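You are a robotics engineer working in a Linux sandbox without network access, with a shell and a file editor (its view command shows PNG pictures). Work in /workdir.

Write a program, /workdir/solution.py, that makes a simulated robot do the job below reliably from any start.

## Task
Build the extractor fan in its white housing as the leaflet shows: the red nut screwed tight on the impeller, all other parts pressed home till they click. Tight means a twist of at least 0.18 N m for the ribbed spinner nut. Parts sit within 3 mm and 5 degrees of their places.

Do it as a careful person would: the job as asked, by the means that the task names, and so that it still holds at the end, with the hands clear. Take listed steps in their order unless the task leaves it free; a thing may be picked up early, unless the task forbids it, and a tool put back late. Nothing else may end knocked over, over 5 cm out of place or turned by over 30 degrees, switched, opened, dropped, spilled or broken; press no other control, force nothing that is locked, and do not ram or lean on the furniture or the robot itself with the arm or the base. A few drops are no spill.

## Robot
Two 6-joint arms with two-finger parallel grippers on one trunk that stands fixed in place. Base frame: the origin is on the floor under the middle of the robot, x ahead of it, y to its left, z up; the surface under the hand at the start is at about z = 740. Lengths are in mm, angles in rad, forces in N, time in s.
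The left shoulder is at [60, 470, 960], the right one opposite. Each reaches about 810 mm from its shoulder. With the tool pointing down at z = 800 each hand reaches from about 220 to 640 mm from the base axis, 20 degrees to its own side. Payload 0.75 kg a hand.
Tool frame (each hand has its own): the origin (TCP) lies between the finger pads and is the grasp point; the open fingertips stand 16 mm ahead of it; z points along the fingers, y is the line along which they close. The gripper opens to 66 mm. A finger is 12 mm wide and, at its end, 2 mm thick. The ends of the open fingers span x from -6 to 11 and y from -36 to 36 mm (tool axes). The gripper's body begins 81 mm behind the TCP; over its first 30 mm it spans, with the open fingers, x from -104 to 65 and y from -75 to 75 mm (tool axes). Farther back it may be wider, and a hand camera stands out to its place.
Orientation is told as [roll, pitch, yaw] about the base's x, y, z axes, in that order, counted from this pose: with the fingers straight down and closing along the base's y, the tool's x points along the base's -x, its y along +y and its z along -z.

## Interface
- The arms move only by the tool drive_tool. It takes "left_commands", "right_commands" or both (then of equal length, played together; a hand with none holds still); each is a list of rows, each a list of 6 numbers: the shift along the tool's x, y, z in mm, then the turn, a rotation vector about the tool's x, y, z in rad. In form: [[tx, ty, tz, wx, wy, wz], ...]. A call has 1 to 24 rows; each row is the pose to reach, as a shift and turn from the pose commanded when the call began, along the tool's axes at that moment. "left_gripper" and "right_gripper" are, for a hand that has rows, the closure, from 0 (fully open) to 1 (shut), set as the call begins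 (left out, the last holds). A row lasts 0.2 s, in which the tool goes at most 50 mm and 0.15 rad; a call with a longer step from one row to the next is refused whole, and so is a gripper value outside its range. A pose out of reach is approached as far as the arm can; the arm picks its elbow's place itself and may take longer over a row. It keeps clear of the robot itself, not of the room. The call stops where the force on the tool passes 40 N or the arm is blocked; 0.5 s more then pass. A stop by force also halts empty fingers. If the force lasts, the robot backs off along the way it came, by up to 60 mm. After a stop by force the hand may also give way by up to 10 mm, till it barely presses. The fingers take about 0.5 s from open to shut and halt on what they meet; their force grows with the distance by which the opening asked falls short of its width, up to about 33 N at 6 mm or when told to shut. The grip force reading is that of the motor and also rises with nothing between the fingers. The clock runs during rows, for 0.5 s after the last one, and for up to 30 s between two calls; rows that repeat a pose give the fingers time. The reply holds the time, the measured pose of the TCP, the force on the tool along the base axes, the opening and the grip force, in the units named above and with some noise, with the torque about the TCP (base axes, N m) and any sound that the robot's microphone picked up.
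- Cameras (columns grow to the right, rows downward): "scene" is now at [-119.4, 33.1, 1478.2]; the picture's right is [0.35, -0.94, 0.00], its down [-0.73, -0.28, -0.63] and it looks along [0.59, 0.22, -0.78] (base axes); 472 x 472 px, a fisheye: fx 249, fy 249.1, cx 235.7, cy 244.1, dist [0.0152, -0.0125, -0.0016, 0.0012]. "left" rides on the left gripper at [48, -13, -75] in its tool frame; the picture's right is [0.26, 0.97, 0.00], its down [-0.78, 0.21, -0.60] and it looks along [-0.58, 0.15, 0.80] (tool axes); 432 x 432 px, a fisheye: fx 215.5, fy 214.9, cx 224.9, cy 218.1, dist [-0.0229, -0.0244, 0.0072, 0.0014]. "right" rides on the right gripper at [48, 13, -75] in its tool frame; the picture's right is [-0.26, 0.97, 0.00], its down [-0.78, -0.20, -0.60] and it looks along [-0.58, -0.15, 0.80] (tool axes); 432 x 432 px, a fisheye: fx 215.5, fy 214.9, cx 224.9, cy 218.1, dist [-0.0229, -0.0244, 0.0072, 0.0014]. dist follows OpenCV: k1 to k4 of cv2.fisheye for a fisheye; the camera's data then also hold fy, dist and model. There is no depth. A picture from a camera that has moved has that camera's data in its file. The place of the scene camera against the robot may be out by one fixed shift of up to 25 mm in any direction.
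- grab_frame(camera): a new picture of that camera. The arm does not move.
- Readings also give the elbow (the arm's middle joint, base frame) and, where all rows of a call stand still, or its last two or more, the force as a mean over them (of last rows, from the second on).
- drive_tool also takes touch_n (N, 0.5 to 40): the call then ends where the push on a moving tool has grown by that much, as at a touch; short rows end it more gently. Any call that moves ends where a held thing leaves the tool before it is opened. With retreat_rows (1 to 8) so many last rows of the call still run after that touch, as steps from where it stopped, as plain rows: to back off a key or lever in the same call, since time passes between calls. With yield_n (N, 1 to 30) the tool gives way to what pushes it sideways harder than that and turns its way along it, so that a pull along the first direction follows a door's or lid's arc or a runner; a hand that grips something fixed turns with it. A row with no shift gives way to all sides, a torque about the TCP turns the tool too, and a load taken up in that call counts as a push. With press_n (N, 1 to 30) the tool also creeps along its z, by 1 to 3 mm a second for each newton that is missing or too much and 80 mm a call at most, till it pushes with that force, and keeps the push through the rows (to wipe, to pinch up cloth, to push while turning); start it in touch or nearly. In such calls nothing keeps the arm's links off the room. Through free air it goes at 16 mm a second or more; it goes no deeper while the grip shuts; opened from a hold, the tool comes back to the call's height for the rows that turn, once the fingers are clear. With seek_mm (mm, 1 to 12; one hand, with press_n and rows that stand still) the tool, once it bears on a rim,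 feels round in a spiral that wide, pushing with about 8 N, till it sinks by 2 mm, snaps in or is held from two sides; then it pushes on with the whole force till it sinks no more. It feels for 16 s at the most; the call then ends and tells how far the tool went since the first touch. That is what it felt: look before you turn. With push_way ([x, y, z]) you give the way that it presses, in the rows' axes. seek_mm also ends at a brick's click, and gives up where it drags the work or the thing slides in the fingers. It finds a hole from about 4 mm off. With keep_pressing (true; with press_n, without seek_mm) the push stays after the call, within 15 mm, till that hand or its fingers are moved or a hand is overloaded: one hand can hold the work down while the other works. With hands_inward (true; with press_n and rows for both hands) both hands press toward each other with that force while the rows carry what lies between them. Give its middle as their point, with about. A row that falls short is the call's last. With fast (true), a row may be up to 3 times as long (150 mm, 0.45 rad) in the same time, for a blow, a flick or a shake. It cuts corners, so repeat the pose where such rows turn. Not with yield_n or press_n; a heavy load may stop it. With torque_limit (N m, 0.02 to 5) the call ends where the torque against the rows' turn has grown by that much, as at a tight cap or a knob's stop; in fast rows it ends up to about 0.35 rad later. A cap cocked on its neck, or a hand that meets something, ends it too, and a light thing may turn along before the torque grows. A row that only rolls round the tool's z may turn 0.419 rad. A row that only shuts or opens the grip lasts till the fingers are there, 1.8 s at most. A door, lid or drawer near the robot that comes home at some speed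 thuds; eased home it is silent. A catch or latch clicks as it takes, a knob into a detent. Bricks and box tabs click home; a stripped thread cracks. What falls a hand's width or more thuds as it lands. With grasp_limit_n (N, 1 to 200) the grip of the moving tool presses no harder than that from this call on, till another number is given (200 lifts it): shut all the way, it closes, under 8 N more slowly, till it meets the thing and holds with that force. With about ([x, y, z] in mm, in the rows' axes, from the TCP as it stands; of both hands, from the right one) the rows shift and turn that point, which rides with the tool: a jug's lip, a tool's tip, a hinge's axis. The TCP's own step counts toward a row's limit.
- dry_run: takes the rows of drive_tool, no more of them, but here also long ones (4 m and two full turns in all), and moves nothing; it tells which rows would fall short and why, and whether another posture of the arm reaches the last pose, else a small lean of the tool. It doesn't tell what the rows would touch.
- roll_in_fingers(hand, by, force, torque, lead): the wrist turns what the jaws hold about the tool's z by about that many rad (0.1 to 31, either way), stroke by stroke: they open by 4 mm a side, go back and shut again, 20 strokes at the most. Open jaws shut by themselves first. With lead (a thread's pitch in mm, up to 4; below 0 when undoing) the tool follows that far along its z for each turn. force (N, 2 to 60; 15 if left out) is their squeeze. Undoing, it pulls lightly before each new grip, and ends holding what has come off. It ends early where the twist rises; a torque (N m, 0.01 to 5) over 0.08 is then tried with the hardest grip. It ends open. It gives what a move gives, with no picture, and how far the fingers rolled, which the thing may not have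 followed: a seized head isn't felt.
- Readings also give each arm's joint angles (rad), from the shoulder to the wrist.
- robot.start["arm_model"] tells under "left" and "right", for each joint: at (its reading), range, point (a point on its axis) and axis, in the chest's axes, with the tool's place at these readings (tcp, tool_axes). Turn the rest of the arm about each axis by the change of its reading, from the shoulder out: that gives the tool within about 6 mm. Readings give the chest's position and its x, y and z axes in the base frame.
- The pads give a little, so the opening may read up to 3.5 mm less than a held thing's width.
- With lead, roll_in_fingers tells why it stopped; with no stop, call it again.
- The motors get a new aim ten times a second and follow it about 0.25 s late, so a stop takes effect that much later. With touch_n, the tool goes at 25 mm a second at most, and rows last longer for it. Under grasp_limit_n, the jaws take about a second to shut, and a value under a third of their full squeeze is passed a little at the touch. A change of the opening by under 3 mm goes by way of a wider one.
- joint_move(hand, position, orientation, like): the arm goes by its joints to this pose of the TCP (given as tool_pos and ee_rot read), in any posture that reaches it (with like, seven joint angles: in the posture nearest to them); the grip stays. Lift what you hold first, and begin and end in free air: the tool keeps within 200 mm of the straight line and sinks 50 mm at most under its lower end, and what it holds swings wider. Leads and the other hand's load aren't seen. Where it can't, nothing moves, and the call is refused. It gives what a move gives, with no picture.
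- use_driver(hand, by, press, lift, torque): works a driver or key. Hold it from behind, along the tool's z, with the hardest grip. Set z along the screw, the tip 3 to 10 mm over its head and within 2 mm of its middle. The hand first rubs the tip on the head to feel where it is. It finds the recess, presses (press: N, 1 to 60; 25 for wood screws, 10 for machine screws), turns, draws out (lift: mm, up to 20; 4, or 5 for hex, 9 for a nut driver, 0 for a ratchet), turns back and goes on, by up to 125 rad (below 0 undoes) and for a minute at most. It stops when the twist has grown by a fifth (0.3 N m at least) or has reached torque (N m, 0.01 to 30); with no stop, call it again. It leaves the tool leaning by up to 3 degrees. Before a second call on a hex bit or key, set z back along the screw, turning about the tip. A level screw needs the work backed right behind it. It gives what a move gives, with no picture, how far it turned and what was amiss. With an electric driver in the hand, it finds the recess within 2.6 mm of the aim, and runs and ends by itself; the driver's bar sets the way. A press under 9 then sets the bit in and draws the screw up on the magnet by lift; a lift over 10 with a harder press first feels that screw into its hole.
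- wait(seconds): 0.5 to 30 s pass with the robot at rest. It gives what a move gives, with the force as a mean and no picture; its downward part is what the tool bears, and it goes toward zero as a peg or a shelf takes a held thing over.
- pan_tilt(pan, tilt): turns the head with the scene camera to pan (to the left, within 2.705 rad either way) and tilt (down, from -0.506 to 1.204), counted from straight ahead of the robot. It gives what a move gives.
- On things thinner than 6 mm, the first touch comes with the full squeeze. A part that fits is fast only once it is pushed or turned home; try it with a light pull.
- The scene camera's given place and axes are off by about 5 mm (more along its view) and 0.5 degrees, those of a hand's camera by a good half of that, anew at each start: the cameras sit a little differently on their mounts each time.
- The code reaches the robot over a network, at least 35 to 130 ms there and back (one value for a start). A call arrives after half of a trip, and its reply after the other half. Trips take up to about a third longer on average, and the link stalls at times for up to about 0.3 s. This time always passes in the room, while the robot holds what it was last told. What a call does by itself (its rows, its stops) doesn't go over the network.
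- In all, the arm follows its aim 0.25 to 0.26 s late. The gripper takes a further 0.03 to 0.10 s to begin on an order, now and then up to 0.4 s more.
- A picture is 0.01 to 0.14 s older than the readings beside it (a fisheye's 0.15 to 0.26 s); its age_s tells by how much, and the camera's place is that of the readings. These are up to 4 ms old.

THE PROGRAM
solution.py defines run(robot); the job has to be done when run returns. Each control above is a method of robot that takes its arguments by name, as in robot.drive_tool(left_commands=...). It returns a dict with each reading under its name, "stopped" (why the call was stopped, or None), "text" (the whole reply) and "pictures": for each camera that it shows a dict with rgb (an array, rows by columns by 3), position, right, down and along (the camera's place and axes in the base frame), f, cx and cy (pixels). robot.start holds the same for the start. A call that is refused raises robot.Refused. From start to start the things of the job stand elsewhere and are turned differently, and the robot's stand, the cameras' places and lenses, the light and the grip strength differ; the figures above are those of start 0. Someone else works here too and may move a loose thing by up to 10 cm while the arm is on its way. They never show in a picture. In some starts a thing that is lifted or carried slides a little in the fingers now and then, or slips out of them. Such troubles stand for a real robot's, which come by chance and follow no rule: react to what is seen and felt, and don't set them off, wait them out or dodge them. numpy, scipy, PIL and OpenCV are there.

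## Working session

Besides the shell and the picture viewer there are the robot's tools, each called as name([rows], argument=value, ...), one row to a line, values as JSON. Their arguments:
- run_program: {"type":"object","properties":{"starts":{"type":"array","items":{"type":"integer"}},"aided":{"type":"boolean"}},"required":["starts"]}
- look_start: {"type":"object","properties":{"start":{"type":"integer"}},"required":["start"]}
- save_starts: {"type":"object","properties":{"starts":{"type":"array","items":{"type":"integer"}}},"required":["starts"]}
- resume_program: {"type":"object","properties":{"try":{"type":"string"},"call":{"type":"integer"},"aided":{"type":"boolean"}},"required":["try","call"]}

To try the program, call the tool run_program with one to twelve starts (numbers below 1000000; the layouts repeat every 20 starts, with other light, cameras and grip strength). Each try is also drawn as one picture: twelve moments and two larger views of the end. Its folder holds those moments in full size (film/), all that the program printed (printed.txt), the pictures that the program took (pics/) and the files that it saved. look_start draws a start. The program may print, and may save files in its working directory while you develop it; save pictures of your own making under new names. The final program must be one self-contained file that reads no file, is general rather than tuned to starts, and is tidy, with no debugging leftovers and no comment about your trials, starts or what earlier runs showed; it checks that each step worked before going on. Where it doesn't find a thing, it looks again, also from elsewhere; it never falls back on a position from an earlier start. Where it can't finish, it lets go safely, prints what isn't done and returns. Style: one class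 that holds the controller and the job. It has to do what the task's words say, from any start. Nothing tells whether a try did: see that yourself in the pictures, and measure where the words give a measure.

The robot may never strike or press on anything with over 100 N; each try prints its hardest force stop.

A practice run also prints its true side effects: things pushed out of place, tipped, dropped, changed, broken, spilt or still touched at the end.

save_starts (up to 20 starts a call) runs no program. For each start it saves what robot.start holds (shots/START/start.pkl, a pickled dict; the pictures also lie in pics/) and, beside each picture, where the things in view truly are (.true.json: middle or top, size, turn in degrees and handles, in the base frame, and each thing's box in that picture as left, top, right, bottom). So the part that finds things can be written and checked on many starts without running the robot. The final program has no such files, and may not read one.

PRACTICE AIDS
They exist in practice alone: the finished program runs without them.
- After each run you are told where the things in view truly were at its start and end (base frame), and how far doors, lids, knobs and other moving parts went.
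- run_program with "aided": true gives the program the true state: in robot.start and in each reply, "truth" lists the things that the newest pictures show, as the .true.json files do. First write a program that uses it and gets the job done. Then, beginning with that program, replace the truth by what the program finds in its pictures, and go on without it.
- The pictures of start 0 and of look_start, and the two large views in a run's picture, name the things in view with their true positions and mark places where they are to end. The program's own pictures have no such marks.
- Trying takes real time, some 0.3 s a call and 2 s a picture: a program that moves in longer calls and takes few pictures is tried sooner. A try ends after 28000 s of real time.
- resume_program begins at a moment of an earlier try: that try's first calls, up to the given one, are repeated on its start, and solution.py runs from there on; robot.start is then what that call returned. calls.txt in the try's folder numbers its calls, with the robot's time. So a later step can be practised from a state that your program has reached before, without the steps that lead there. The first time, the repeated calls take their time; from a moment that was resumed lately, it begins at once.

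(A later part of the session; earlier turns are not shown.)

```bash
cd /workdir && cat src/e_seeing.py
```

```text
    # ------------------------------------------------------------ seeing and calibrating

    def look(self, hand):
        """A picture from a hand at rest, with the camera's true pose and both hands as things that hide others."""
        arm = self.arms[hand]
        self.call('wait', seconds=.5)
        picture = make_picture(self.call('grab_frame', camera=hand)['pictures'][hand])
        picture.hand, picture.q = hand, arm.q.copy()
        picture.pose = self.tool(hand) @ arm.mount
        picture.blockers = [(body, T, 1.5) for body, T in self.hand_bodies(hand)[:2] + self.hand_bodies(OTHER[hand])]
        self.note('picture', picture)
        return picture

    def viewpoint(self, hand, target, distance, axes, below=0.):
        """The tool pose with these axes whose camera sees `target` from that far, `below` degrees under its axis."""
        camera = pose(axes) @ self.arms[hand].mount
        sight = rotation(np.radians(below) * axes[:, 1]) @ camera[:3, 2]
        return pose(axes, target - distance * sight - camera[:3, 3])

    def drawn_in(self, hand, goal):
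        """A pose, shifted toward the shoulder as far as the arm needs it."""
        poses = [shift(*way * unit(SHOULDER[hand] - goal[:3, 3])[:2]) @ goal for way in range(0, 200, 5)]
        return next((T for T in poses if self.reachable(hand, T)), goal)

    def sight_housing(self, picture, rough):
        """Fits the housing in a picture and keeps the camera's pose against it for the calibration."""
        T, loose = self.housing, np.array([30, 30, 30, .2, .2, .2])
        if rough:
            edges, pixels = slide_into_place(picture, HOUSING, T, 44, (-.1, -.05, 0, .05, .1), (.92, 1, 1.08))
            if pixels is None:
                return False
            T = pose_from_pixels(picture, edges.points, pixels, T, np.array([3, 3, 3, .006, .006, .006]))
        found = fit([picture], HOUSING, T, loose, (10, 7, 5, 3, 2, 2) if rough else (6, 4, 2.5, 2))
        self.note('housing', picture.hand, found.share, found.count)
        if found.share < .45 or found.count < 80:
            return False
        noise = np.linalg.inv(found.information + np.diag(loose ** -2)) + np.diag([.2] * 3 + [.001] * 3) ** 2
        self.sightings.append(Record(hand=picture.hand, q=picture.q, seen=inverse(picture.pose) @ found.pose,
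                                     whiten=np.linalg.cholesky(np.linalg.inv(noise)).T))
        return True

    def calibrate(self):
        """Fits joint offsets, camera mounts and the housing's pose to all sightings."""
        spread = np.r_[30, 30, 4, .05, np.tile([.03, .02, .04, .08, .08, .08, 2, 2, 2, .006, .006, .006], 2)]
        sagged = [self.true_angles(s.hand, s.q, 0.) for s in self.sightings]

        def unpack(x):
            housing = pose(rot_z(x[3]), x[:3] + [575, 0, TABLE + PLATE])
            return housing, {hand: (x[at:at + 6], MOUNT[hand] @ from_twist(x[at + 6:at + 12]))
                             for hand, at in zip(HANDS, (4, 16))}

        def errors(x):
            housing, arms = unpack(x)
            return np.array([s.whiten @ to_twist(inverse(forward(s.hand, q + arms[s.hand][0]) @ arms[s.hand][1] @ s.seen)
                                                 @ housing) for s, q in zip(self.sightings, sagged)])

        x, trust = np.zeros(len(spread)), np.ones(len(self.sightings))
        for turn in range(6):
            error = errors(x)
            slope = np.stack([(errors(x + nudge) - error) * 1e3 for nudge in np.diag(spread) * 1e-3], -1)
            if turn > 1:
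                trust = 1 / np.sqrt(1 + norm(error) ** 2 / 25)
            slope = (slope * trust[:, None, None]).reshape(-1, len(x))
            pull = slope.T @ (error * trust[:, None]).ravel() + x / spread
            x = x - spread * np.linalg.solve(slope.T @ slope + np.eye(len(x)), pull)
        self.housing, arms = unpack(x)
        for hand, arm in self.arms.items():
            arm.offset, arm.mount = arms[hand]
        self.note('calibrated', x[:4], np.degrees(x[4:10]), x[10:13], np.degrees(x[16:22]), x[22:25], norm(error))

    def learn_arms(self):
        """Looks at the housing from many sides with each hand, and calibrates on that."""
        views = ((40, 20, 0, 300), (5, 15, 10, 260), (40, 25, 0, 190), (75, 20, -10, 230), (40, 5, -25, 220),
                 (10, 30, 0, 170), (45, 35, 20, 210), (70, 10, 15, 190), (35, 10, 0, 170))
        for hand in HANDS:
            self.aim_exactly(hand, self.arms[hand].aim)
            self.rest(hand)
        for hand in HANDS:
            side = SIDE[hand]
            for number, (heading, lean, sway, distance) in enumerate(views):
                goal = self.viewpoint(hand, self.housing[:3, 3], distance, leaning(-side * heading, lean, side * sway))
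                goal[2, 3] = max(goal[2, 3], TABLE + PLATE + 70)
                self.follow(hand, self.way(hand, self.tool(hand), self.drawn_in(hand, goal), 35.))
                if self.sight_housing(self.look(hand), rough=number < 5):
                    self.calibrate()
            self.rest(hand)
            if sum(sighting.hand == hand for sighting in self.sightings) < 5:
                raise Setback(f'the {hand} camera did not find the housing')

    # ------------------------------------------------------------ finding things

    def model(self, name):
        return stand_model(self.stock) if name == 'stand' else MODELS[name]

    def hiders(self, ignore=()):
        """What may hide a part from a camera."""
        return [(body, T, 1.) for name, T in self.places.items() if name not in ignore
                for body in MODELS[name].bodies or [MODELS[name].hull]]

    def spot(self, pictures, name, places):
        """Searches these places on the table for a thing; notes where it is, if the pictures leave no doubt.

        After a setback it may also have fallen over.
        """
        model = self.model(name)
        for picture in pictures:
            if picture.classes is None:
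                picture.blockers = picture.blockers + [(HOUSING.hull, self.housing, 3.)]
                picture.classes = colour_classes(picture, TABLE)
        for other, T in self.places.items():
            places = places[norm(places[:, :2] - T[:2, 3]) > (45 if other == 'impeller' else 20)]
        yaws = np.arange(-6, 6) * np.pi / 12 if model.period == np.pi else [0]
        falls = FALLS.get(name, []) if self.setbacks else []
        candidates = []
        for score, T in search(pictures, model.marks[::2] if falls and name == 'motor' else model.marks, places, yaws):
            starts = [T @ start for start in model.starts]
            starts += [laid(model, turn[:3, :3] @ axes, T[:3, 3]) for axes in falls
                       for turn in (model.starts if axes is UPSIDE_DOWN else turns(16, 2 * np.pi))]
            fits = [self.refine(pictures, name, start, (8, 6, 4, 2.5, 1.5), rise=1.) for start in starts]
            found = max(fits, key=lambda option: option.count * option.share * badge_weight(pictures, name, option.pose))
            self.note('spot', name, score, found.share, found.count, found.pose, found.pose[:3, 2], sorted({(round(f.count * f.share*badge_weight(pictures, name, f.pose)), *np.round(f.pose[:3, 2]).astype(int)) for f in fits})[::-1][:4] if falls else '')
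            if (score > .6 and convincing(name, found)
                    or any(convincing(name, self.refine([picture], name, found.pose)) for picture in pictures)):
                candidates.append((score * found.share ** 2, found.pose))
        if candidates:
            self.places[name] = max(candidates, key=lambda candidate: candidate[0])[1]
        return bool(candidates)

    def refine(self, pictures, name, T, reaches=(5, 3, 2, 1.5), rise=2.):
        """Fits a part that rests on the table; upside down on its knobs it may lean."""
        model, vertical = self.model(name), abs(T[2, :3]).round()
        leaning_over = .2 * (T[2, 2] < -.9 and model.period > 0)
        spread = np.r_[np.where(vertical, rise, 6), np.where(vertical, .3 * (model.period > 0 or not vertical[2]), leaning_over)]
        return fit(pictures, model, T, spread, reaches, self.hiders([name]), shift(z=TABLE - foot(model, T)) @ T)

    def survey(self, hand, names):
        """Looks over one side of the table from above, each time from other places."""
        side, pictures = SIDE[hand], []
        inward, turn = ((0, 0), (120, -15), (60, 15))[self.arms[hand].surveys % 3]
        self.arms[hand].surveys += 1
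        for y, z, heading, lean in ((375, 980, 10, -10), (225, 980, 10, -10), (300, 1020, 40, 10), (375, 1020, 70, 10)):
            goal = pose(leaning(-side * (heading + turn), lean), [500 - inward, side * (y - inward), z])
            self.go(hand, self.drawn_in(hand, goal), OPENING)
            pictures.append(self.look(hand))
        for name in names:
            self.spot(pictures, name, grid(np.arange(240, 880, 4.), np.arange(-100, 580, 4.) * side, TABLE))

    def look_around(self, name, closely=False):
        """Looks for a thing about where it was last seen, or `closely` at its sides. Tells whether it was found."""
        place, pictures = np.r_[self.places[name][:2, 3], TABLE], []
        hand = min(HANDS, key=lambda option: norm(place - SHOULDER[option]) + 1e3 * bool(self.arms[option].part))
        for turn, lean, below in ((-50, 20, 10), (0, 5, 16), (50, 20, 10)) if closely else ((-15, 5, 16), (20, 5, 16)):
            goals = [self.drawn_in(hand, self.viewpoint(hand, place, far, leaning(bearing(hand, place) + turn, lean), below))
                     for far in range(180 if closely else 300 if name == 'cover' else 240, 331, 30)]
            self.go(hand, next((T for T in goals if self.room(T, OPENING, self.obstacles()) > 20), goals[-1]), OPENING)
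            pictures.append(self.look(hand))
        del self.places[name]
        around = np.arange(-10, 11) * 3. if closely else np.arange(-45, 46) * 3.
        return self.spot(pictures, name, grid(place[0] + around, place[1] + around, TABLE))

    def locate(self, name):
        """Finds a loose thing: near where it was, or else anywhere on the table; and how it lies, if it may have fallen."""
        if name in self.places:
            self.look_around(name)
        for hand in HANDS[::1 if name in ('motor', 'impeller', 'stand') else -1]:
            if name not in self.places:
                self.survey(hand, [name])
        if name in self.places and name in FALLS and self.setbacks:
            self.look_around(name, closely=True)
        if name not in self.places:
            raise Setback(f'the {name} was not found')

    def align(self, picture, blockers):
        """Corrects a picture's camera pose by what it shows of the housing, or of the cover on it."""
        model = MODELS['cover'] if 'cover' in self.seated else HOUSING
        found = fit([picture], model, self.housing, np.array([1, 1, 1, .004, .004, .004]), (5, 3, 2, 1.5), blockers)
        self.note('align', picture.hand, found.share, found.count, to_twist(inverse(self.housing) @ found.pose) * [1, 1, 1, 57, 57, 57])
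        if found.count > 40:
            picture.pose = self.housing @ inverse(found.pose) @ picture.pose

    def watch(self, hand, target, busy):
        """Brings a hand to where its camera sees `target`, clear of the other hand at the poses `busy`."""
        worker = self.arms[OTHER[hand]]
        others = [(body, T) for T in busy for body in finger_bodies(OPENING) + HAND_BODIES] + self.obstacles()
        others += [(MODELS[worker.part].hull, T @ worker.held) for T in busy if worker.part]
        views = product((170, 200, 230, 270), np.roll((60, 75, 45, 90, 30), -2 * self.setbacks), (37, 45, 30, 20))
        for distance, heading, lean in views:
            goal = self.viewpoint(hand, target, distance, leaning(-SIDE[hand] * heading, lean), 12)
            if self.reachable(hand, goal) and self.room(goal, OPENING, others) > 22:
                self.note('watch', hand, distance, heading, lean)
                self.go(hand, goal, OPENING, first=False)
                return self.bear(hand)
        self.rest(hand)

    def measure(self, name, likely, cameras, spread, others=(), reaches=(8, 5, 3, 2, 1.5)):
        """Fits a part near one of its `likely` poses, or of the `others`, as seen against the housing; or None."""
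        model, T = MODELS[name], likely[0]
        pictures = [self.look(camera) for camera in cameras]
        hiders = self.hiders([name, 'cover'])
        for picture in pictures:
            self.align(picture, [(model.hull, T, 2.)] + hiders)
        if 'cover' in self.seated:
            hiders += [(tooth, self.housing, 0.) for tooth in MODELS['cover'].teeth]
        spread = np.array(spread) * [1, 1, 1, 1, 1, model.period > 0]
        fits = [fit(pictures, model, guess, spread, reaches, hiders) for guess in (*likely, *others)]
        found = fits[np.argmax([option.count * option.share * (1.2 if k < len(likely) else 1) for k, option in enumerate(fits)])]
        self.note('measure', name, found.share, found.count, to_twist(inverse(T) @ found.pose) * [1, 1, 1, 57, 57, 57],
                  inverse(self.housing) @ found.pose, [int(f.count * f.share) for f in fits])
        return found.pose if convincing(name, found, .8 if name == 'cover' else 1) else None

    def measure_held(self, hand, cameras=HANDS):
        """Finds how a part sits in the fingers, in which it may have slid or turned."""
        arm = self.arms[hand]
        self.bear(hand)
        tool = self.tool(hand)
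        slat = arm.part in SLATS
        slides = [shift(z=z) @ tool @ pose(rot_y(angle), TIP - rot_y(angle) @ TIP) @ arm.held @ shift(y=y)
                  for z, angle, y in product((0, -5, 5)[:2 + slat], (0, -.11, .11, -.24, .24)[:3 + 2 * slat], (0, -9, 9)[:1 + 2 * slat])][1:]
        spread = [1, 4, 3, .06, .003, .006] if slat else [4, 4, 4, .06, .06, .06]
        likely = [tool @ arm.held @ shift(x) for x in ((0, -1.5, 1.5) if slat else (0,))]
        found = self.measure(arm.part, likely, cameras, spread, slides)
        if found is not None:
            arm.held = inverse(self.tool(hand)) @ found
        return found is not None
```

```bash
cd /workdir && cat src/f_handling.py
```

```text
    # ------------------------------------------------------------ picking up and putting down

    def plan_grip(self, hand, name, fitting):
        """The best grip on a part where it stands, and with `fitting` one that serves at its seat too; or None."""
        job, place = JOBS[name], self.places[name]
        obstacles, toward = self.obstacles([name]), bearing(hand, place[:3, 3])
        square = MODELS[name].period == np.pi
        sides, leans = [(0, job.across)], job.leans
        if not fitting:
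            leans += tuple(lean for lean in (35, 50, 28, 56, 20, 62) if lean not in leans)
            sides += [(90, np.ptp(MODELS[name].hull.corners[:, 0]))] * (name in ('timer', 'switch'))
        if square:
            headings = [(toward + wrap(np.degrees(yaw_of(place)) + side - toward, 180) + turn, side, across, abs(turn))
                        for side, across in sides for turn in range(-27, 28, 3) if abs(turn) < 7 or not fitting]
        else:
            headings = [(toward + turn, 0, job.across, abs(turn) / 25) for turn in range(-90, 91, 10)]
        options = []
        for (heading, side, across, cost), (rank, lean), spare in product(headings, enumerate(leans), (34, 18)):
            facing = pose(rot_z(np.radians(heading)), place[:3, 3])
            goal = pose(leaning(heading, lean), apply(facing, job.corner) - leaning(heading, lean) @ TIP)
            if self.reachable(hand, goal):
                grip = Record(hand=hand, goal=goal, across=across, width=min(across + spare, OPENING), fitting=fitting,
                              then=None, held=inverse(goal) @ (facing @ pose(rot_z(np.radians(side))) if square else place))
                room = self.room(goal, grip.width, obstacles)
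                if room > 0:
                    options.append((cost + side / 4 + rank - spare / 10 - 4 * min(room, 9), grip))
        return next((grip for _, grip in sorted(options, key=lambda option: option[0])
                     if not fitting or self.seat_for(hand, name, grip.held) is not None), None)

    def plan_rescue(self, hand, name):
        """A grip on a fallen part, with the pose to put it down in; or None.

        That pose is upright if a quarter turn of the hand can do it, else on its side with its top toward the arm.
        """
        model, place, obstacles = MODELS[name], self.places[name], self.obstacles([name])
        centre, leans, grips = apply(place, middle(model)), (50, -40, 42, -32, 30, 15, 0, -15, 56, 62), []
        for askew, lean, axis, way in product((0, 12, -12, 24, -24), leans, range(3), (90, -90)):
            across = np.ptp(model.hull.corners[:, axis])
            if abs(place[2, axis]) < .5 and across < 50:
                square = leaning(np.degrees(np.arctan2(place[1, axis], place[0, axis])) + way, lean)
                rise = max(-7 if lean < 55 else -2.5, TABLE + 2.5 - centre[2]) + 6.5 * abs(square[2, 0])
                aligned = pose(square, centre - square @ [3.5, 0, TIP[2] - rise / square[2, 2]])
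                grip = Record(hand=hand, goal=turned(aligned, rot_z(np.radians(askew)), centre), across=across,
                              width=min(across + 24, OPENING), fitting=False, held=inverse(aligned) @ place)
                if self.reachable(hand, grip.goal) and self.room(grip.goal, grip.width, obstacles) > 3:
                    grips.append(grip)
        spots = sorted(self.free_spots(hand, name), key=lambda spot: abs(norm(spot - SHOULDER[hand]) - 500))[:4]
        for standing, grip, spot, lean in product((True, False), grips, spots, leans):
            for turn in sorted(range(-180, 180, 20), key=abs):
                axes = leaning(bearing(hand, spot) + turn, lean) @ grip.held[:3, :3]
                handy = abs(axes[2]).max() > .95 > abs(axes[2, 2]) and axes[:, 2] @ unit(SHOULDER[hand] - spot) > .3
                if upright(axes) if standing else handy:
                    grip.then = laid(model, axes, spot)
                    if self.suits(hand, name, grip.then @ inverse(grip.held), grip.across):
                        return grip

    def pose_for(self, hand, name, held, place, ignore=()):
        """A held part's pose at a place, turned so that the arm reaches it best and has room there; or None."""
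        heading = heading_of(pose(held[:3, :3].T))
        askew = heading * (MODELS[name].period == np.pi)
        for turn in sorted(range(72, -73, -12), key=lambda option: abs(wrap(option - askew, 180))):
            T = pose(rot_z(np.radians(bearing(hand, place) + turn - heading)), place)
            if self.suits(hand, name, T @ inverse(held), JOBS[name].across, ignore):
                return T

    def suits(self, hand, name, tool, across, ignore=()):
        """Whether the hand reaches this pose easily and can let go of the part there."""
        obstacles = self.obstacles([name, 'motor', 'impeller', *ignore])
        return (self.reachable(hand, tool, bend=.3) and self.reachable(hand, shift(z=30) @ tool)
                and self.room(tool, min(across + JOBS[name].play, OPENING), obstacles) > 1)

    def seat_for(self, hand, name, held):
        """A held part's pose in the fan, or None if the hand can't put it there with this grip."""
        seat = self.housing @ shift(*JOBS[name].seat)
        if MODELS[name].period != np.pi:
            return self.pose_for(hand, name, held, seat[:3, 3], ['housing'] * (JOBS[name].seat[2] < 0))
        if self.suits(hand, name, seat @ inverse(held), JOBS[name].across):
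            return seat

    def close_in(self, hand, name, goal, width, heights):
        """Takes the hand down by stages to a grip on a loose thing, with an eye on that.

        Gives the grip as corrected on the way, or None if the thing is not where it was thought to be or the hand
        did not get there.
        """
        planned, pictures = self.places[name], []
        self.go(hand, shift(z=heights[0]) @ goal, OPENING)
        for height in heights[1:]:
            pictures.append(self.look(hand))
            found = self.refine(pictures, name, self.places[name], (8, 5, 3, 2, 1.5)[len(pictures) > 1:]).pose
            newest = self.refine(pictures[-1:], name, found)
            self.note('near', name, newest.share, newest.count, norm((newest.pose - found)[:3, 3]), found)
            shaded = name == 'stand' and len(pictures) > 1
            if not convincing(name, newest, .5 if shaded else 1) or norm((newest.pose - found)[:3, 3]) > 4:
                self.lift(hand, 70 - height)
                return self.locate(name)
            self.places[name] = found
            change = shift(*(found - planned)[:3, 3]) if name == 'impeller' else found @ inverse(planned)
            if norm((change @ goal - goal)[:3, 3]) > 12 or abs(yaw_of(change)) > .1:
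                self.lift(hand, 70 - height)
                return None
            if height:
                self.move(hand, shift(z=height) @ change @ goal, width=width)
        if self.settle(hand, change @ goal, across=1., along=1., turn=.017) < 3:
            return change @ goal
        self.lift(hand, 70)

    def pick(self, name, grip):
        """Grips a part where it is. Tells whether it is in the fingers."""
        hand, arm = grip.hand, self.arms[grip.hand]
        goal = self.close_in(hand, name, grip.goal, grip.width, (70, 30, 6, 0))
        if goal is None:
            return False
        self.bear(hand, width=grip.across + 10, rest=0)
        self.set_jaws(hand, 0, 3, grasp_limit_n=200)
        self.note('gripped', name, arm.width)
        if not -5 < arm.width - grip.across < (1 if grip.fitting else 14):
            self.set_jaws(hand, grip.width)
            self.lift(hand, 60)
            self.locate(name)
            return False
        place = self.places.pop(name)
        arm.part, arm.gripped, arm.then = name, arm.width, grip.then
        arm.held = inverse(self.tool(hand)) @ (place if name == 'impeller' else goal @ grip.held)
        arm.held[1, 3] = grip.held[1, 3]
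        return True

    def best_grip(self, name):
        """A grip on a part where it is, if possible one that serves at its seat too; or None."""
        hand = JOBS[name].hand
        if name not in self.places:
            return None
        if not upright(self.places[name]):
            return self.plan_rescue(hand, name) or self.plan_rescue(OTHER[hand], name)
        return (self.plan_grip(hand, name, True) or self.plan_grip(hand, name, False)
                or self.plan_grip(OTHER[hand], name, False))

    def make_room(self, name):
        """Sets aside a loose part that keeps the hands from this one."""
        for other in [part for part in JOBS if part in self.places and part not in self.seated + [name]]:
            place = self.places.pop(other)
            helps = self.best_grip(name)
            self.places[other] = place
            grip = helps and self.best_grip(other)
            if grip and self.pick(other, grip):
                return self.put_down(grip.hand)

    def fetch(self, name):
        """Takes a part in the hand that fits it, by way of a handier place if need be. Gives its seat."""
        arm = self.arms[JOBS[name].hand]
        if self.setbacks and not any(option.part for option in self.arms.values()):
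            self.locate(name)
        for _ in range(10):
            seat = self.seat_for(JOBS[name].hand, name, arm.held) if arm.part == name and arm.then is None else None
            if seat is not None:
                return seat
            for hand in HANDS:
                if self.arms[hand].part:
                    self.put_down(hand)
            grip = self.best_grip(name)
            if not grip:
                self.locate(name)
                grip = self.best_grip(name)
            if not grip:
                self.make_room(name)
            elif self.pick(name, grip) and not grip.fitting:
                self.put_down(grip.hand)
        raise Setback(f'the {name} could not be picked up')

    def release(self, hand):
        """Lets go of the held part where it is, and lifts the hand off it.

        A tipped slat is wedged in its slots and would pry the cover up if the hand's weight came off it first.
        """
        arm = self.arms[hand]
        self.bear(hand, 2.5 * (arm.part in SLATS))
        name, arm.part = arm.part, None
        self.places[name] = self.tool(hand) @ arm.held
        self.set_jaws(hand, min(arm.gripped + JOBS[name].play, OPENING))
        self.lift(hand, 35)

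    def free_spots(self, hand, name):
        """Places on the table with room for a part, first those that both hands reach."""
        needed, obstacles = min(norm(MODELS[name].hull.corners[:, :2]).max() + 40, 135), self.obstacles([name])
        spots = grid((350, 380, 410, 320), np.array([0, 40, -40, 80, -80, 140, 200, 280]) * SIDE[hand], TABLE)
        return [spot for spot in spots if min(distance(body, T, spot[None] + [0, 0, 10]) for body, T in obstacles) > needed]

    def free_place(self, hand):
        """A pose in which the hand can stand its part on the table; or None."""
        arm = self.arms[hand]
        places = (self.pose_for(hand, arm.part, arm.held, spot) for spot in self.free_spots(hand, arm.part))
        return next((place for place in places if place is not None), None)

    def put_down(self, hand):
        """Stands the held part on a free spot; or puts it where it was meant to go next, and sees how it lies then."""
        arm = self.arms[hand]
        name, place = arm.part, self.free_place(hand) if arm.then is None else arm.then
        if place is None:
            raise Setback(f'there is no room to put the {name} down')
        self.go(hand, shift(z=25) @ place @ inverse(arm.held), speed=25)
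        self.approach(hand, place, 5, within=2.)
        self.lower(hand, place, -4, 2., step=2.)
        self.release(hand)
        self.places[name] = place
        if arm.then is not None:
            self.locate(name)

    # ------------------------------------------------------------ putting in

    def offset(self, hand, seat):
        """How far the held part is from its seat, along the base's axes."""
        return (self.tool(hand) @ self.arms[hand].held - seat)[:3, 3]

    def step_to(self, hand, part, force=None):
        """One short move that takes the held part to a pose, bearing down with `force` if that is given."""
        arm = self.arms[hand]
        return self.follow(hand, [self.motor_angles(hand, part @ inverse(arm.held), arm.q)], force=force)

    def approach(self, hand, seat, height, within=.7, turn=.012):
        """Brings the held part down, or up, to `height` above its seat, and lines it up there."""
        arm = self.arms[hand]
        if self.offset(hand, seat)[2] > height + 9:
            self.move(hand, shift(z=height + 6) @ seat @ inverse(arm.held), speed=10)
        self.step_to(hand, shift(z=height + .4 * max(self.offset(hand, seat)[2] - height, 0)) @ seat)
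        if self.settle(hand, shift(z=height) @ seat @ inverse(arm.held), within, turn=turn, point=arm.held[:3, 3]) > 5:
            self.lift(hand, 20, 6)
            raise Setback(f'the {hand} hand did not line up')

    def lower(self, hand, seat, until, limit, force=0., step=3., enough=0.):
        """Lowers the held part toward its seat till it is at height `until` or bears `limit` N.

        With `enough`, it goes on after a click till it bears that much, and under load it does not steer sideways.
        """
        height, catches = self.offset(hand, seat)[2], self.catches
        for _ in range(40):
            if self.catches > catches:
                limit = min(limit, enough)
            if height < until or (self.catches > catches and not enough):
                break
            aside = self.offset(hand, seat)[:2] * bool(enough and force > 4)
            moved = self.step_to(hand, shift(*aside, height - (step if force < 6 else 1)) @ seat, force)
            before, height = height, self.offset(hand, seat)[2]
            self.note('lower', force, self.offset(hand, seat), self.arms[hand].width)
            if not moved:
                break
            if before - height < .3 * step:
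                if force >= limit:
                    break
                force = min(force + max(2.5, force / 4), limit)
            elif before - height > .8 * step:
                force = max(force - 2.5, 0)
        return height

    def swung(self, hand, T, way):
        """Pose T after the arm's waist has swung it so many mm to the left."""
        return turned(T, rot_z(way / norm((T[:3, 3] - SHOULDER[hand])[:2])), SHOULDER[hand])

    def sweep(self, hand, seat, start, until, pull=21):
        """Draws the held part, bearing lightly, from `start` mm beside its seat across it, till it sinks or has passed.

        Only the waist turns for this: it is the softest joint, so the part stays where its seat catches it.
        """
        catches, aside = self.catches, self.swung(hand, seat, np.sign(start))[:3, 3] - seat[:3, 3]
        for way in np.sign(start) * np.arange(0, -pull - 1, -3):
            place = self.offset(hand, seat)
            self.note('sweep', way, place)
            if place[2] < until or place @ aside < -3 or self.catches > catches:
                break
            self.step_to(hand, shift(z=place[2] - 2) @ self.swung(hand, seat, way), 2.5)

    def present(self, hand, seat):
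        """Holds the part over its seat, where both cameras measure it."""
        arm = self.arms[hand]
        height = JOBS[arm.part].hover
        hover = shift(z=height) @ seat @ inverse(arm.held)
        self.go(hand, hover, speed=25)
        self.watch(OTHER[hand], apply(seat, [0, 0, height]), [shift(z=z) @ hover for z in (-height, 0, 20, 40)])
        self.settle(hand, hover, across=2, along=3, turn=.03, tries=3)
        if not self.measure_held(hand):
            arm.then = self.free_place(hand) if self.setbacks and arm.part not in SLATS else None
            raise Setback(f'the {arm.part} was not seen in the fingers')

    def insert(self, hand, seat):
        """Feels the held part past the rim of its seat and pushes it home."""
        name = self.arms[hand].part
        job, outward = JOBS[name], unit((seat[:3, 3] - SHOULDER[hand]) * [1, 1, 0])
        entered = job.rim - 5
        for out, aside in ((0, 0), (0, 2), (1.3, 2), (-1.3, 2), (0, -2), (2.4, 2), (-2.4, 2)):
            aim, catches = shift(*out * outward) @ seat, self.catches
            self.approach(hand, self.swung(hand, aim, aside), job.rim + 3)
            self.lower(hand, self.swung(hand, aim, aside), entered, 2.5, step=2.5)
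            if aside and self.catches <= catches:
                self.sweep(hand, aim, aside, entered)
            if self.catches <= catches:
                self.lower(hand, aim, entered, min(job.limit, 8), 2.5)
            if self.catches <= catches and self.offset(hand, seat)[2] < job.rim - 1:
                self.lower(hand, aim, -6, job.limit, 2.5)
            if self.offset(hand, seat)[2] < (3.5 if name == 'impeller' else entered + (3 if self.catches > catches else 1)):
                return
        self.lift(hand, job.hover - self.offset(hand, seat)[2], 6)
        raise Setback(f'the {name} did not go into its seat')

    def press(self, name, limit, drag=0):
        """Presses on a seated part with the shut fingers, and draws it `drag` mm to the left meanwhile.

        A narrow top is pressed with the sloping side of the fingertips, which needs less exact an aim.
        """
        job = JOBS[name]
        hand, narrow = 'right' if name in SLATS else job.hand, job.across < 10
        point = apply(self.places[name], job.button)
        axes = leaning(bearing(hand, point), 55) if narrow else leaning(bearing(hand, point) + 20 * SIDE[hand], 42)
        point += narrow * (4 * unit(axes[:, 2] * [1, 1, 0]) - [0, 0, 1])
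        goal, seat = pose(axes, point - axes @ TIP), pose(None, point)
        self.go(hand, shift(z=25) @ goal, 0)
        self.arms[hand].held = inverse(goal) @ seat
        self.approach(hand, seat, 11 if drag else 5, within=1.)
        self.lower(hand, seat, -6, limit, enough=FIRMLY)
        for way in steps(0, drag, 3) if drag else ():
            self.step_to(hand, shift(y=way, z=self.offset(hand, seat)[2] - 1) @ seat, limit)
        self.bear(hand)
        self.lift(hand, 25)

    def press_hub(self, limit):
        """Presses the motor home by the impeller's hub, since a push on the nut does not work its catch."""
        hand, seat = JOBS['nut'].hand, shift(z=-1.5) @ self.housing
        axes = leaning(bearing(hand, seat[:3, 3]), 46)
        goal = pose(axes, seat[:3, 3] - axes @ TIP)
        self.go(hand, shift(z=45) @ goal, 40)
        self.arms[hand].held = inverse(goal) @ seat
        self.approach(hand, seat, 5, within=1.)
        self.bear(hand, 0., width=0, grasp_limit_n=2)
        self.lower(hand, seat, -6, limit, step=2.)
        self.bear(hand, width=40)
        self.lift(hand, 45)

    def press_home(self, name):
        """Presses a part, and any that may have come loose meanwhile, till all catches have been heard to take.

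        A click may also pass unheard: a slat that is seen to be down is home when no press brings another.
        """
        wanted = sum(part not in ('impeller', 'nut') for part in self.seated)
        suspects = [part for part in self.seated[::-1] if part not in ('impeller', 'nut')]
        if 'cover' in self.seated:
            suspects = list(dict.fromkeys([name, 'cover'] + suspects[:suspects.index('cover')]))
        for limit, part in product((10., 16.), suspects):
            if self.catches < wanted and part == 'motor' and 'impeller' in self.seated:
                self.press_hub(limit)
            elif self.catches < wanted:
                self.press(part, 10. if part in SLATS else limit)
        if self.catches < wanted and not (name in SLATS and self.slat_is_down(name)):
            raise Setback(f'the {name} did not click home')
        self.catches = wanted
```

```bash
cd /workdir && cat src/g_job.py src/h_slats.py src/i_build.py
```

```text
    # ------------------------------------------------------------ the nut

    def nut_grip(self, hand, turn, height=2.):
        """The tool pose around the nut on the shaft, `turn` degrees off the arm's own direction."""
        axis = apply(self.places['nut'], [0, 0, height])
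        axes = leaning(bearing(hand, axis) + turn, 48)
        return pose(axes, axis + 4 * unit(axes[:, 2] * [1, 1, 0]) - axes @ TIP)

    def grip_height(self, hand):
        """How far the fingertips are above the nut's foot."""
        return apply(self.tool(hand), TIP)[2] - self.places['nut'][2, 3]

    def nut_turn(self, hand):
        """By how many degrees the hand is turned off the arm's own direction to the nut."""
        return heading_of(self.tool(hand)) - bearing(hand, self.housing[:3, 3])

    def swing(self, hand, poses, **options):
        """Takes the hand through a row of true poses."""
        path = [self.arms[hand].q]
        for T in poses:
            path.append(self.motor_angles(hand, T, path[-1]))
        return self.follow(hand, path[1:], **options)

    def watch_nut(self, hand):
        """Brings the other hand to where it sees the nut and is out of the way of the strokes."""
        self.watch(OTHER[hand], self.places['nut'][:3, 3],
                   [shift(z=z) @ self.nut_grip(hand, turn) for turn in (-42, -20, 0, 38) for z in (0, 25)])

    def surround_nut(self, hand, turn, height=2., within=2.):
        """Brings the open jaws to both sides of the nut on the shaft. Tells whether they are there."""
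        goal = self.nut_grip(hand, turn, height)
        if norm(apply(self.tool(hand), TIP) - apply(goal, TIP)) > 14 or self.arms[hand].width < 30:
            self.go(hand, shift(z=25) @ goal, 40)
            self.move(hand, goal, 8)
        else:
            self.swing(hand, [self.nut_grip(hand, angle, height) for angle in steps(self.nut_turn(hand), turn, 8.5)])
        return self.settle(hand, goal, within, within, .04, tries=5) < 2 / within

    def turn_nut(self, hand, firm):
        """Grips the nut, turns it on and lets go. Tells whether the fingers kept to it, clear of the impeller.

        The hand bears down meanwhile, for a slight pull to the side is enough to unseat the motor.
        """
        arm, kept = self.arms[hand], False
        self.bear(hand, 1., width=0, grasp_limit_n=7.5)
        if -1.5 < self.grip_height(hand) < 5.5:
            if firm:
                self.set_jaws(hand, 0, 2, grasp_limit_n=200)
            start, axis = self.tool(hand), self.housing[:3, 3]
            angles = steps(0, (-30 if firm else -38) - self.nut_turn(hand), 3.5 if firm else 5.5)
            self.swing(hand, [turned(start, rot_z(np.radians(angle)), axis) for angle in angles],
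                       force=6.5 if firm else 2.)
            kept = arm.width > 21 and self.grip_height(hand) > -.8
        self.note('stroke', firm, kept, arm.width, apply(self.tool(hand), TIP) - self.places['nut'][:3, 3], self.catches, _nut(self) if firm else '')
        if firm or arm.unsure:
            self.bear(hand, width=35)
        else:
            self.set_jaws(hand, 35, 1)
        if arm.unsure:
            self.aim_exactly(hand, arm.aim)
        return kept

    def light_stroke(self, hand):
        self.press_home('nut')
        if self.surround_nut(hand, 38):
            self.turn_nut(hand, firm=False)

    def firm_stroke(self, hand):
        """One short stroke with the full grip. Tells whether the nut withstood it, so that the whole rotor turned."""
        self.press_home('nut')
        if not self.surround_nut(hand, 10, height=3.2, within=1.2):
            return False
        before = self.blade_angle(hand)
        kept = self.turn_nut(hand, firm=True)
        gone = (before - self.blade_angle(hand) + .12) % MODELS['impeller'].period - .12
        self.note('blades', np.degrees(gone))
        return kept and gone > .1

    def blade_angle(self, hand):
        """The turn of the impeller on the shaft, or NaN if it isn't seen."""
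        guesses = [self.places['impeller'] @ turn for turn in turns(8, MODELS['impeller'].period)]
        found = self.measure('impeller', guesses[:1], [hand], [.7, .7, .7, 0, 0, .3], guesses[1:])
        return np.nan if found is None else yaw_of(found)

    def start_nut(self, hand, seat):
        """Stands the held nut on the shaft, with a grip so light that it finds its own way, and starts the thread."""
        self.set_jaws(hand, 0, 3, grasp_limit_n=1.5)
        self.measure_held(hand)
        self.arms[hand].part, self.places['nut'] = None, shift(z=7.5) @ seat
        self.approach(hand, seat, 13, .5)
        for _ in range(2):
            self.lower(hand, seat, 6.5, 0, step=1.5)
        self.watch_nut(hand)
        self.turn_nut(hand, firm=False)

    def nut_height(self, hand):
        """Measures how far the nut on the shaft still stands off the impeller."""
        seat, last = self.housing @ shift(*JOBS['nut'].seat), self.places['nut']
        for _ in range(2):
            found = self.measure('nut', [last], HANDS, [1.5, 1.5, 3, .02, .02, 0], [shift(z=-3) @ last])
            if found is not None and norm((found - seat)[:2, 3]) < 3.5:
                self.places['nut'] = shift(z=max((found - seat)[2, 3], 0)) @ seat
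                return (found - seat)[2, 3]
            self.lift(hand, 20)
        self.seated.remove('nut')
        raise Setback('the nut is not on the shaft')

    def tighten_nut(self, hand):
        """Runs the nut down the shaft with light strokes, then pulls it tight with firm ones.

        The motor yields in its seat at about 0.25 N m, well above the twist that the nut needs. So the nut is tight
        once several firm strokes have turned the whole rotor instead of the nut.
        """
        if self.setbacks:
            self.watch_nut(hand)
            self.surround_nut(hand, 0)
        before, height = np.inf, self.nut_height(hand)
        while height > 1.3:
            if height > before - .15:
                raise Setback('the nut does not run down the shaft')
            for _ in range(int(np.clip((height - .7) / STROKE, 4, 10))):
                self.light_stroke(hand)
                self.places['nut'] = shift(z=-.9 * STROKE) @ self.places['nut']
            before, height = height, self.nut_height(hand)
        self.note('checkpoint', 'nutdown')
        self.places['nut'] = self.housing @ shift(*JOBS['nut'].seat)
        for _ in range(int(max(height, 0) / STROKE) + 2):
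            self.light_stroke(hand)
        withstood = 0
        for _ in range(24):
            if withstood < 5 and not self.cracked:
                withstood += self.firm_stroke(hand)
        tight = withstood == 5 and not self.cracked and self.nut_height(hand) < 1.5
        self.lift(hand, 35)
        self.press_hub(10.)
        if not tight or self.catches > 1:
            raise Setback('the nut is not tight')

    # ------------------------------------------------------------ the slats

    def least_sway(self, hand, slat, held, elbow):
        """By how many degrees a held slat has to tip about its length for the hand to reach this place; or None."""
        for sway in sorted(range(-20, 21, 2), key=abs):
            tool = tipped(slat, sway, 0, 10) @ inverse(held)
            if all(self.reachable(hand, shift(z=z) @ tool, elbow=elbow) for z in (0, 25)):
                return sway

    def slat_seat(self, hand):
        """The held slat's pose in its slots, tipped as far as the arm's reach demands."""
        arm = self.arms[hand]
        seat = self.housing @ shift(*JOBS[arm.part].seat)
        sway = self.least_sway(hand, tipped(seat, 0, DIP), arm.held, .53)
        return tipped(seat, 20 if sway is None else sway, 0)

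    def plan_slat(self, hand, name):
        """The grip on the next slat in the stand that needs the least tipping and stretching; or None."""
        job, options = JOBS[name], []
        notch, seat = self.places['stand'] @ shift(NOTCHES[self.stock[0]], 0, 10), self.housing @ shift(*job.seat)
        for lean, along, start in product(job.leans, (0, 15, 30, 49), turns(2, 2 * np.pi)):
            axes = leaning(-90, lean)
            held = inverse(pose(axes, job.corner + [0, along, 0] - axes @ TIP))
            sways = [self.least_sway(hand, notch @ start, held, .45), self.least_sway(hand, seat, held, .55)]
            goal = tipped(notch @ start, sways[0] or 0, 0, 14) @ inverse(held)
            if None not in sways and self.room(goal, 22, self.obstacles(['stand'])) > 12:
                turn = abs(wrap(heading_of(goal) + 90, 360))
                stretch = max(.92 - self.motor_angles(hand, tipped(seat, sways[1], 0) @ inverse(held))[2], 0)
                options.append((abs(sways[0]) + abs(sways[1]) + 25 * stretch + along / 12 + abs(lean - 48) / 20 + turn / 90,
                                Record(goal=goal, held=held, square=not sways[0])))
        return min(options, key=lambda option: option[0])[1] if options else None

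    def fetch_slat(self, name):
        """Draws the next slat out of the stand."""
        hand = JOBS[name].hand
        arm = self.arms[hand]
        for _ in range(6):
            if arm.part:
                return
            grip = 'stand' in self.places and self.plan_slat(hand, name)
            if not grip:
                self.locate('stand')
            elif self.close_in(hand, 'stand', grip.goal, 22, (80, 30, 6, 0)) is not None:
                self.bear(hand, rest=0)
                self.set_jaws(hand, 0 if grip.square else 3.5, 4, grasp_limit_n=200)
                self.note('gripped', name, arm.width, to_twist(grip.held) * [1, 1, 1, 57, 57, 57], grip.square)
                self.lift(hand, 30, 8)
                self.set_jaws(hand, 0, 2)
                if 2 < arm.width < 6:
                    self.stock = self.stock[1:]
                    arm.part, arm.gripped, arm.held, arm.then = name, arm.width, grip.held, None
                else:
                    self.set_jaws(hand, 22)
        raise Setback(f'the {name} could not be picked up')

    def slat_ends(self, name, seat, cameras):
        """How high a slat's left and right ends stand over their places, or None if it isn't seen at its slots.

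        A slat that is still held can only have turned about the grip.
        """
        hand = JOBS[name].hand
        arm = self.arms[hand]
        if arm.part:
            along = apply(inverse(arm.held), TIP)[1]
            pivot = pose(seat[:3, :3], apply(self.tool(hand) @ arm.held, [0, along, 0]))
            guesses = [tipped(pivot, 0, pitch) @ shift(y=-along) for pitch in (*range(-8, 9, 2), 11, 14, 17)]
            found = self.measure(name, guesses, cameras, [.6, 1.5, 1, .04, .003, .003], reaches=(5, 3, 2, 1.5))
        else:
            guesses = [shift(y=(left - right) / 8, z=(left + right) / 2) @ tipped(seat, 0, (left - right) / 2.1)
                       for left, right in product((2, 6, 10, 14), repeat=2)]
            found = self.measure(name, guesses[:1], cameras, [.6, 1.5, 2, .04, .003, .003], guesses[1:])
        return None if found is None else apply(inverse(seat) @ found, [[0, 60, 0], [0, -60, 0]])[:, 2]

    def slat_is_down(self, name):
        self.rest('left')
        self.watch('right', self.places[name][:3, 3], [])
        ends = self.slat_ends(name, self.places[name], ['right'])
        return ends is not None and ends.max() < 4

    def dip_slat(self, hand, seat):
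        """Dips the held slat's far end into its slot, and slides it on till the near end drops in too."""
        rim, dipped = JOBS[self.arms[hand].part].rim, tipped(seat, 0, DIP)
        for short in (.4, 2.2):
            start = shift(y=short) @ self.swung(hand, dipped, 2.5)
            self.approach(hand, start, rim + 6)
            on_the_rim = rim - .7 < self.lower(hand, start, 5, 2.5, step=2.5) < rim + 3
            if not on_the_rim:
                break
        self.sweep(hand, dipped, 2.5, 5, pull=12)

    def insert_slat(self, hand):
        """Brings the held slat into its slots, far enough for it to stay there when let go."""
        name = self.arms[hand].part
        job = JOBS[name]
        for out in (0, 0, 1.3, -1.3):
            self.present(hand, self.slat_seat(hand))
            seat = self.slat_seat(hand)
            aim = shift(x=out) @ seat
            self.dip_slat(hand, aim)
            for until, limit in ((4, job.limit), (1, job.limit + 3)):
                self.lower(hand, aim, until, limit, 2.5)
                self.bear(hand, 2.5)
                ends, offset = self.slat_ends(name, seat, [OTHER[hand]]), self.offset(hand, seat)
                self.note('ends', ends, offset[:3], np.degrees(self.arms[hand].q[2]))
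                low, high = (offset[2], offset[2] + 7) if ends is None else sorted(ends)
                if low > -4 and high < job.rim - 2.5 and abs(offset[0]) < 4:
                    return
                if low <= -4 or high > job.rim - .5:
                    break
            self.lift(hand, 22 - min(low, 0), 5)
        raise Setback(f'the {name} did not go into its slots')

    def fit_slat(self, name):
        """Takes a slat from the stand to its slots, and sees to it that both of its ends are down in them."""
        job = JOBS[name]
        seat = self.housing @ shift(*job.seat)
        if name in self.places:
            self.rest(job.hand)
            self.watch(OTHER[job.hand], seat[:3, 3], [])
        else:
            self.fetch_slat(name)
            self.insert_slat(job.hand)
            self.release(job.hand)
        ends = self.slat_ends(name, seat, HANDS)
        self.note('ends', ends)
        if ends is None:
            raise Setback(f'the {name} is not in its slots')
        self.places[name] = seat
        if ends.max() > job.rim - 3:
            self.press(name, 4., drag=9 * np.sign(ends[1] - ends[0]))
            raise Setback(f'the {name} caught on the rim of a slot')

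    # ------------------------------------------------------------ the job

    def fit_part(self, name):
        """Puts one part in and makes it fast, going on from wherever an earlier attempt left off."""
        hand = JOBS[name].hand
        if name not in self.seated:
            if name in SLATS:
                self.fit_slat(name)
            else:
                seat = self.fetch(name)
                self.present(hand, seat)
                if name == 'nut':
                    self.start_nut(hand, seat)
                else:
                    self.insert(hand, seat)
                    self.release(hand)
                    self.places[name] = self.housing @ shift(*JOBS[name].seat)
            self.seated.append(name)
            self.note('checkpoint', name.split()[0] + 'in')
        if name == 'nut':
            self.tighten_nut(hand)
        elif name in ('capacitor', 'timer', 'switch') + SLATS:
            self.press(name, 10. if name in SLATS else FIRMLY)
        if name == SLATS[-1]:
            self.press('cover', FIRMLY)
        self.press_home(name)

    def fit_all(self):
        """Fits the parts in the leaflet's order, each with a few attempts."""
        for name in JOBS:
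            self.setbacks = 0
            while name not in self.done:
                try:
                    self.fit_part(name)
                    self.done.append(name)
                    self.note('RESULT', name, self.catches)
                    self.note('checkpoint', name.split()[0])
                except (Setback, self.robot.Refused) as reason:
                    self.note('Setback', reason)
                    self.setbacks += 1
                    if self.setbacks > 4:
                        raise
                    print(f'Trying again: {reason}.')

    def withdraw(self):
        """Sets down whatever is still held and takes both hands clear of the work."""
        for hand, arm in self.arms.items():
            with suppress(Setback, self.robot.Refused):
                if arm.part:
                    self.put_down(hand)
            with suppress(Setback, self.robot.Refused):
                self.rest(hand)

    def build(self):
        try:
            self.learn_arms()
            self.survey('right', ('cover', 'nut', 'capacitor', 'timer', 'switch'))
            self.rest('right')
            self.survey('left', ('stand', 'impeller', 'motor'))
            self.note('checkpoint', 'survey')
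            self.fit_all()
            print('The fan is built.')
        except (Setback, self.robot.Refused) as reason:
            print(f'Stopped: {reason}. Not done:', ', '.join(name for name in JOBS if name not in self.done))
        self.withdraw()
```

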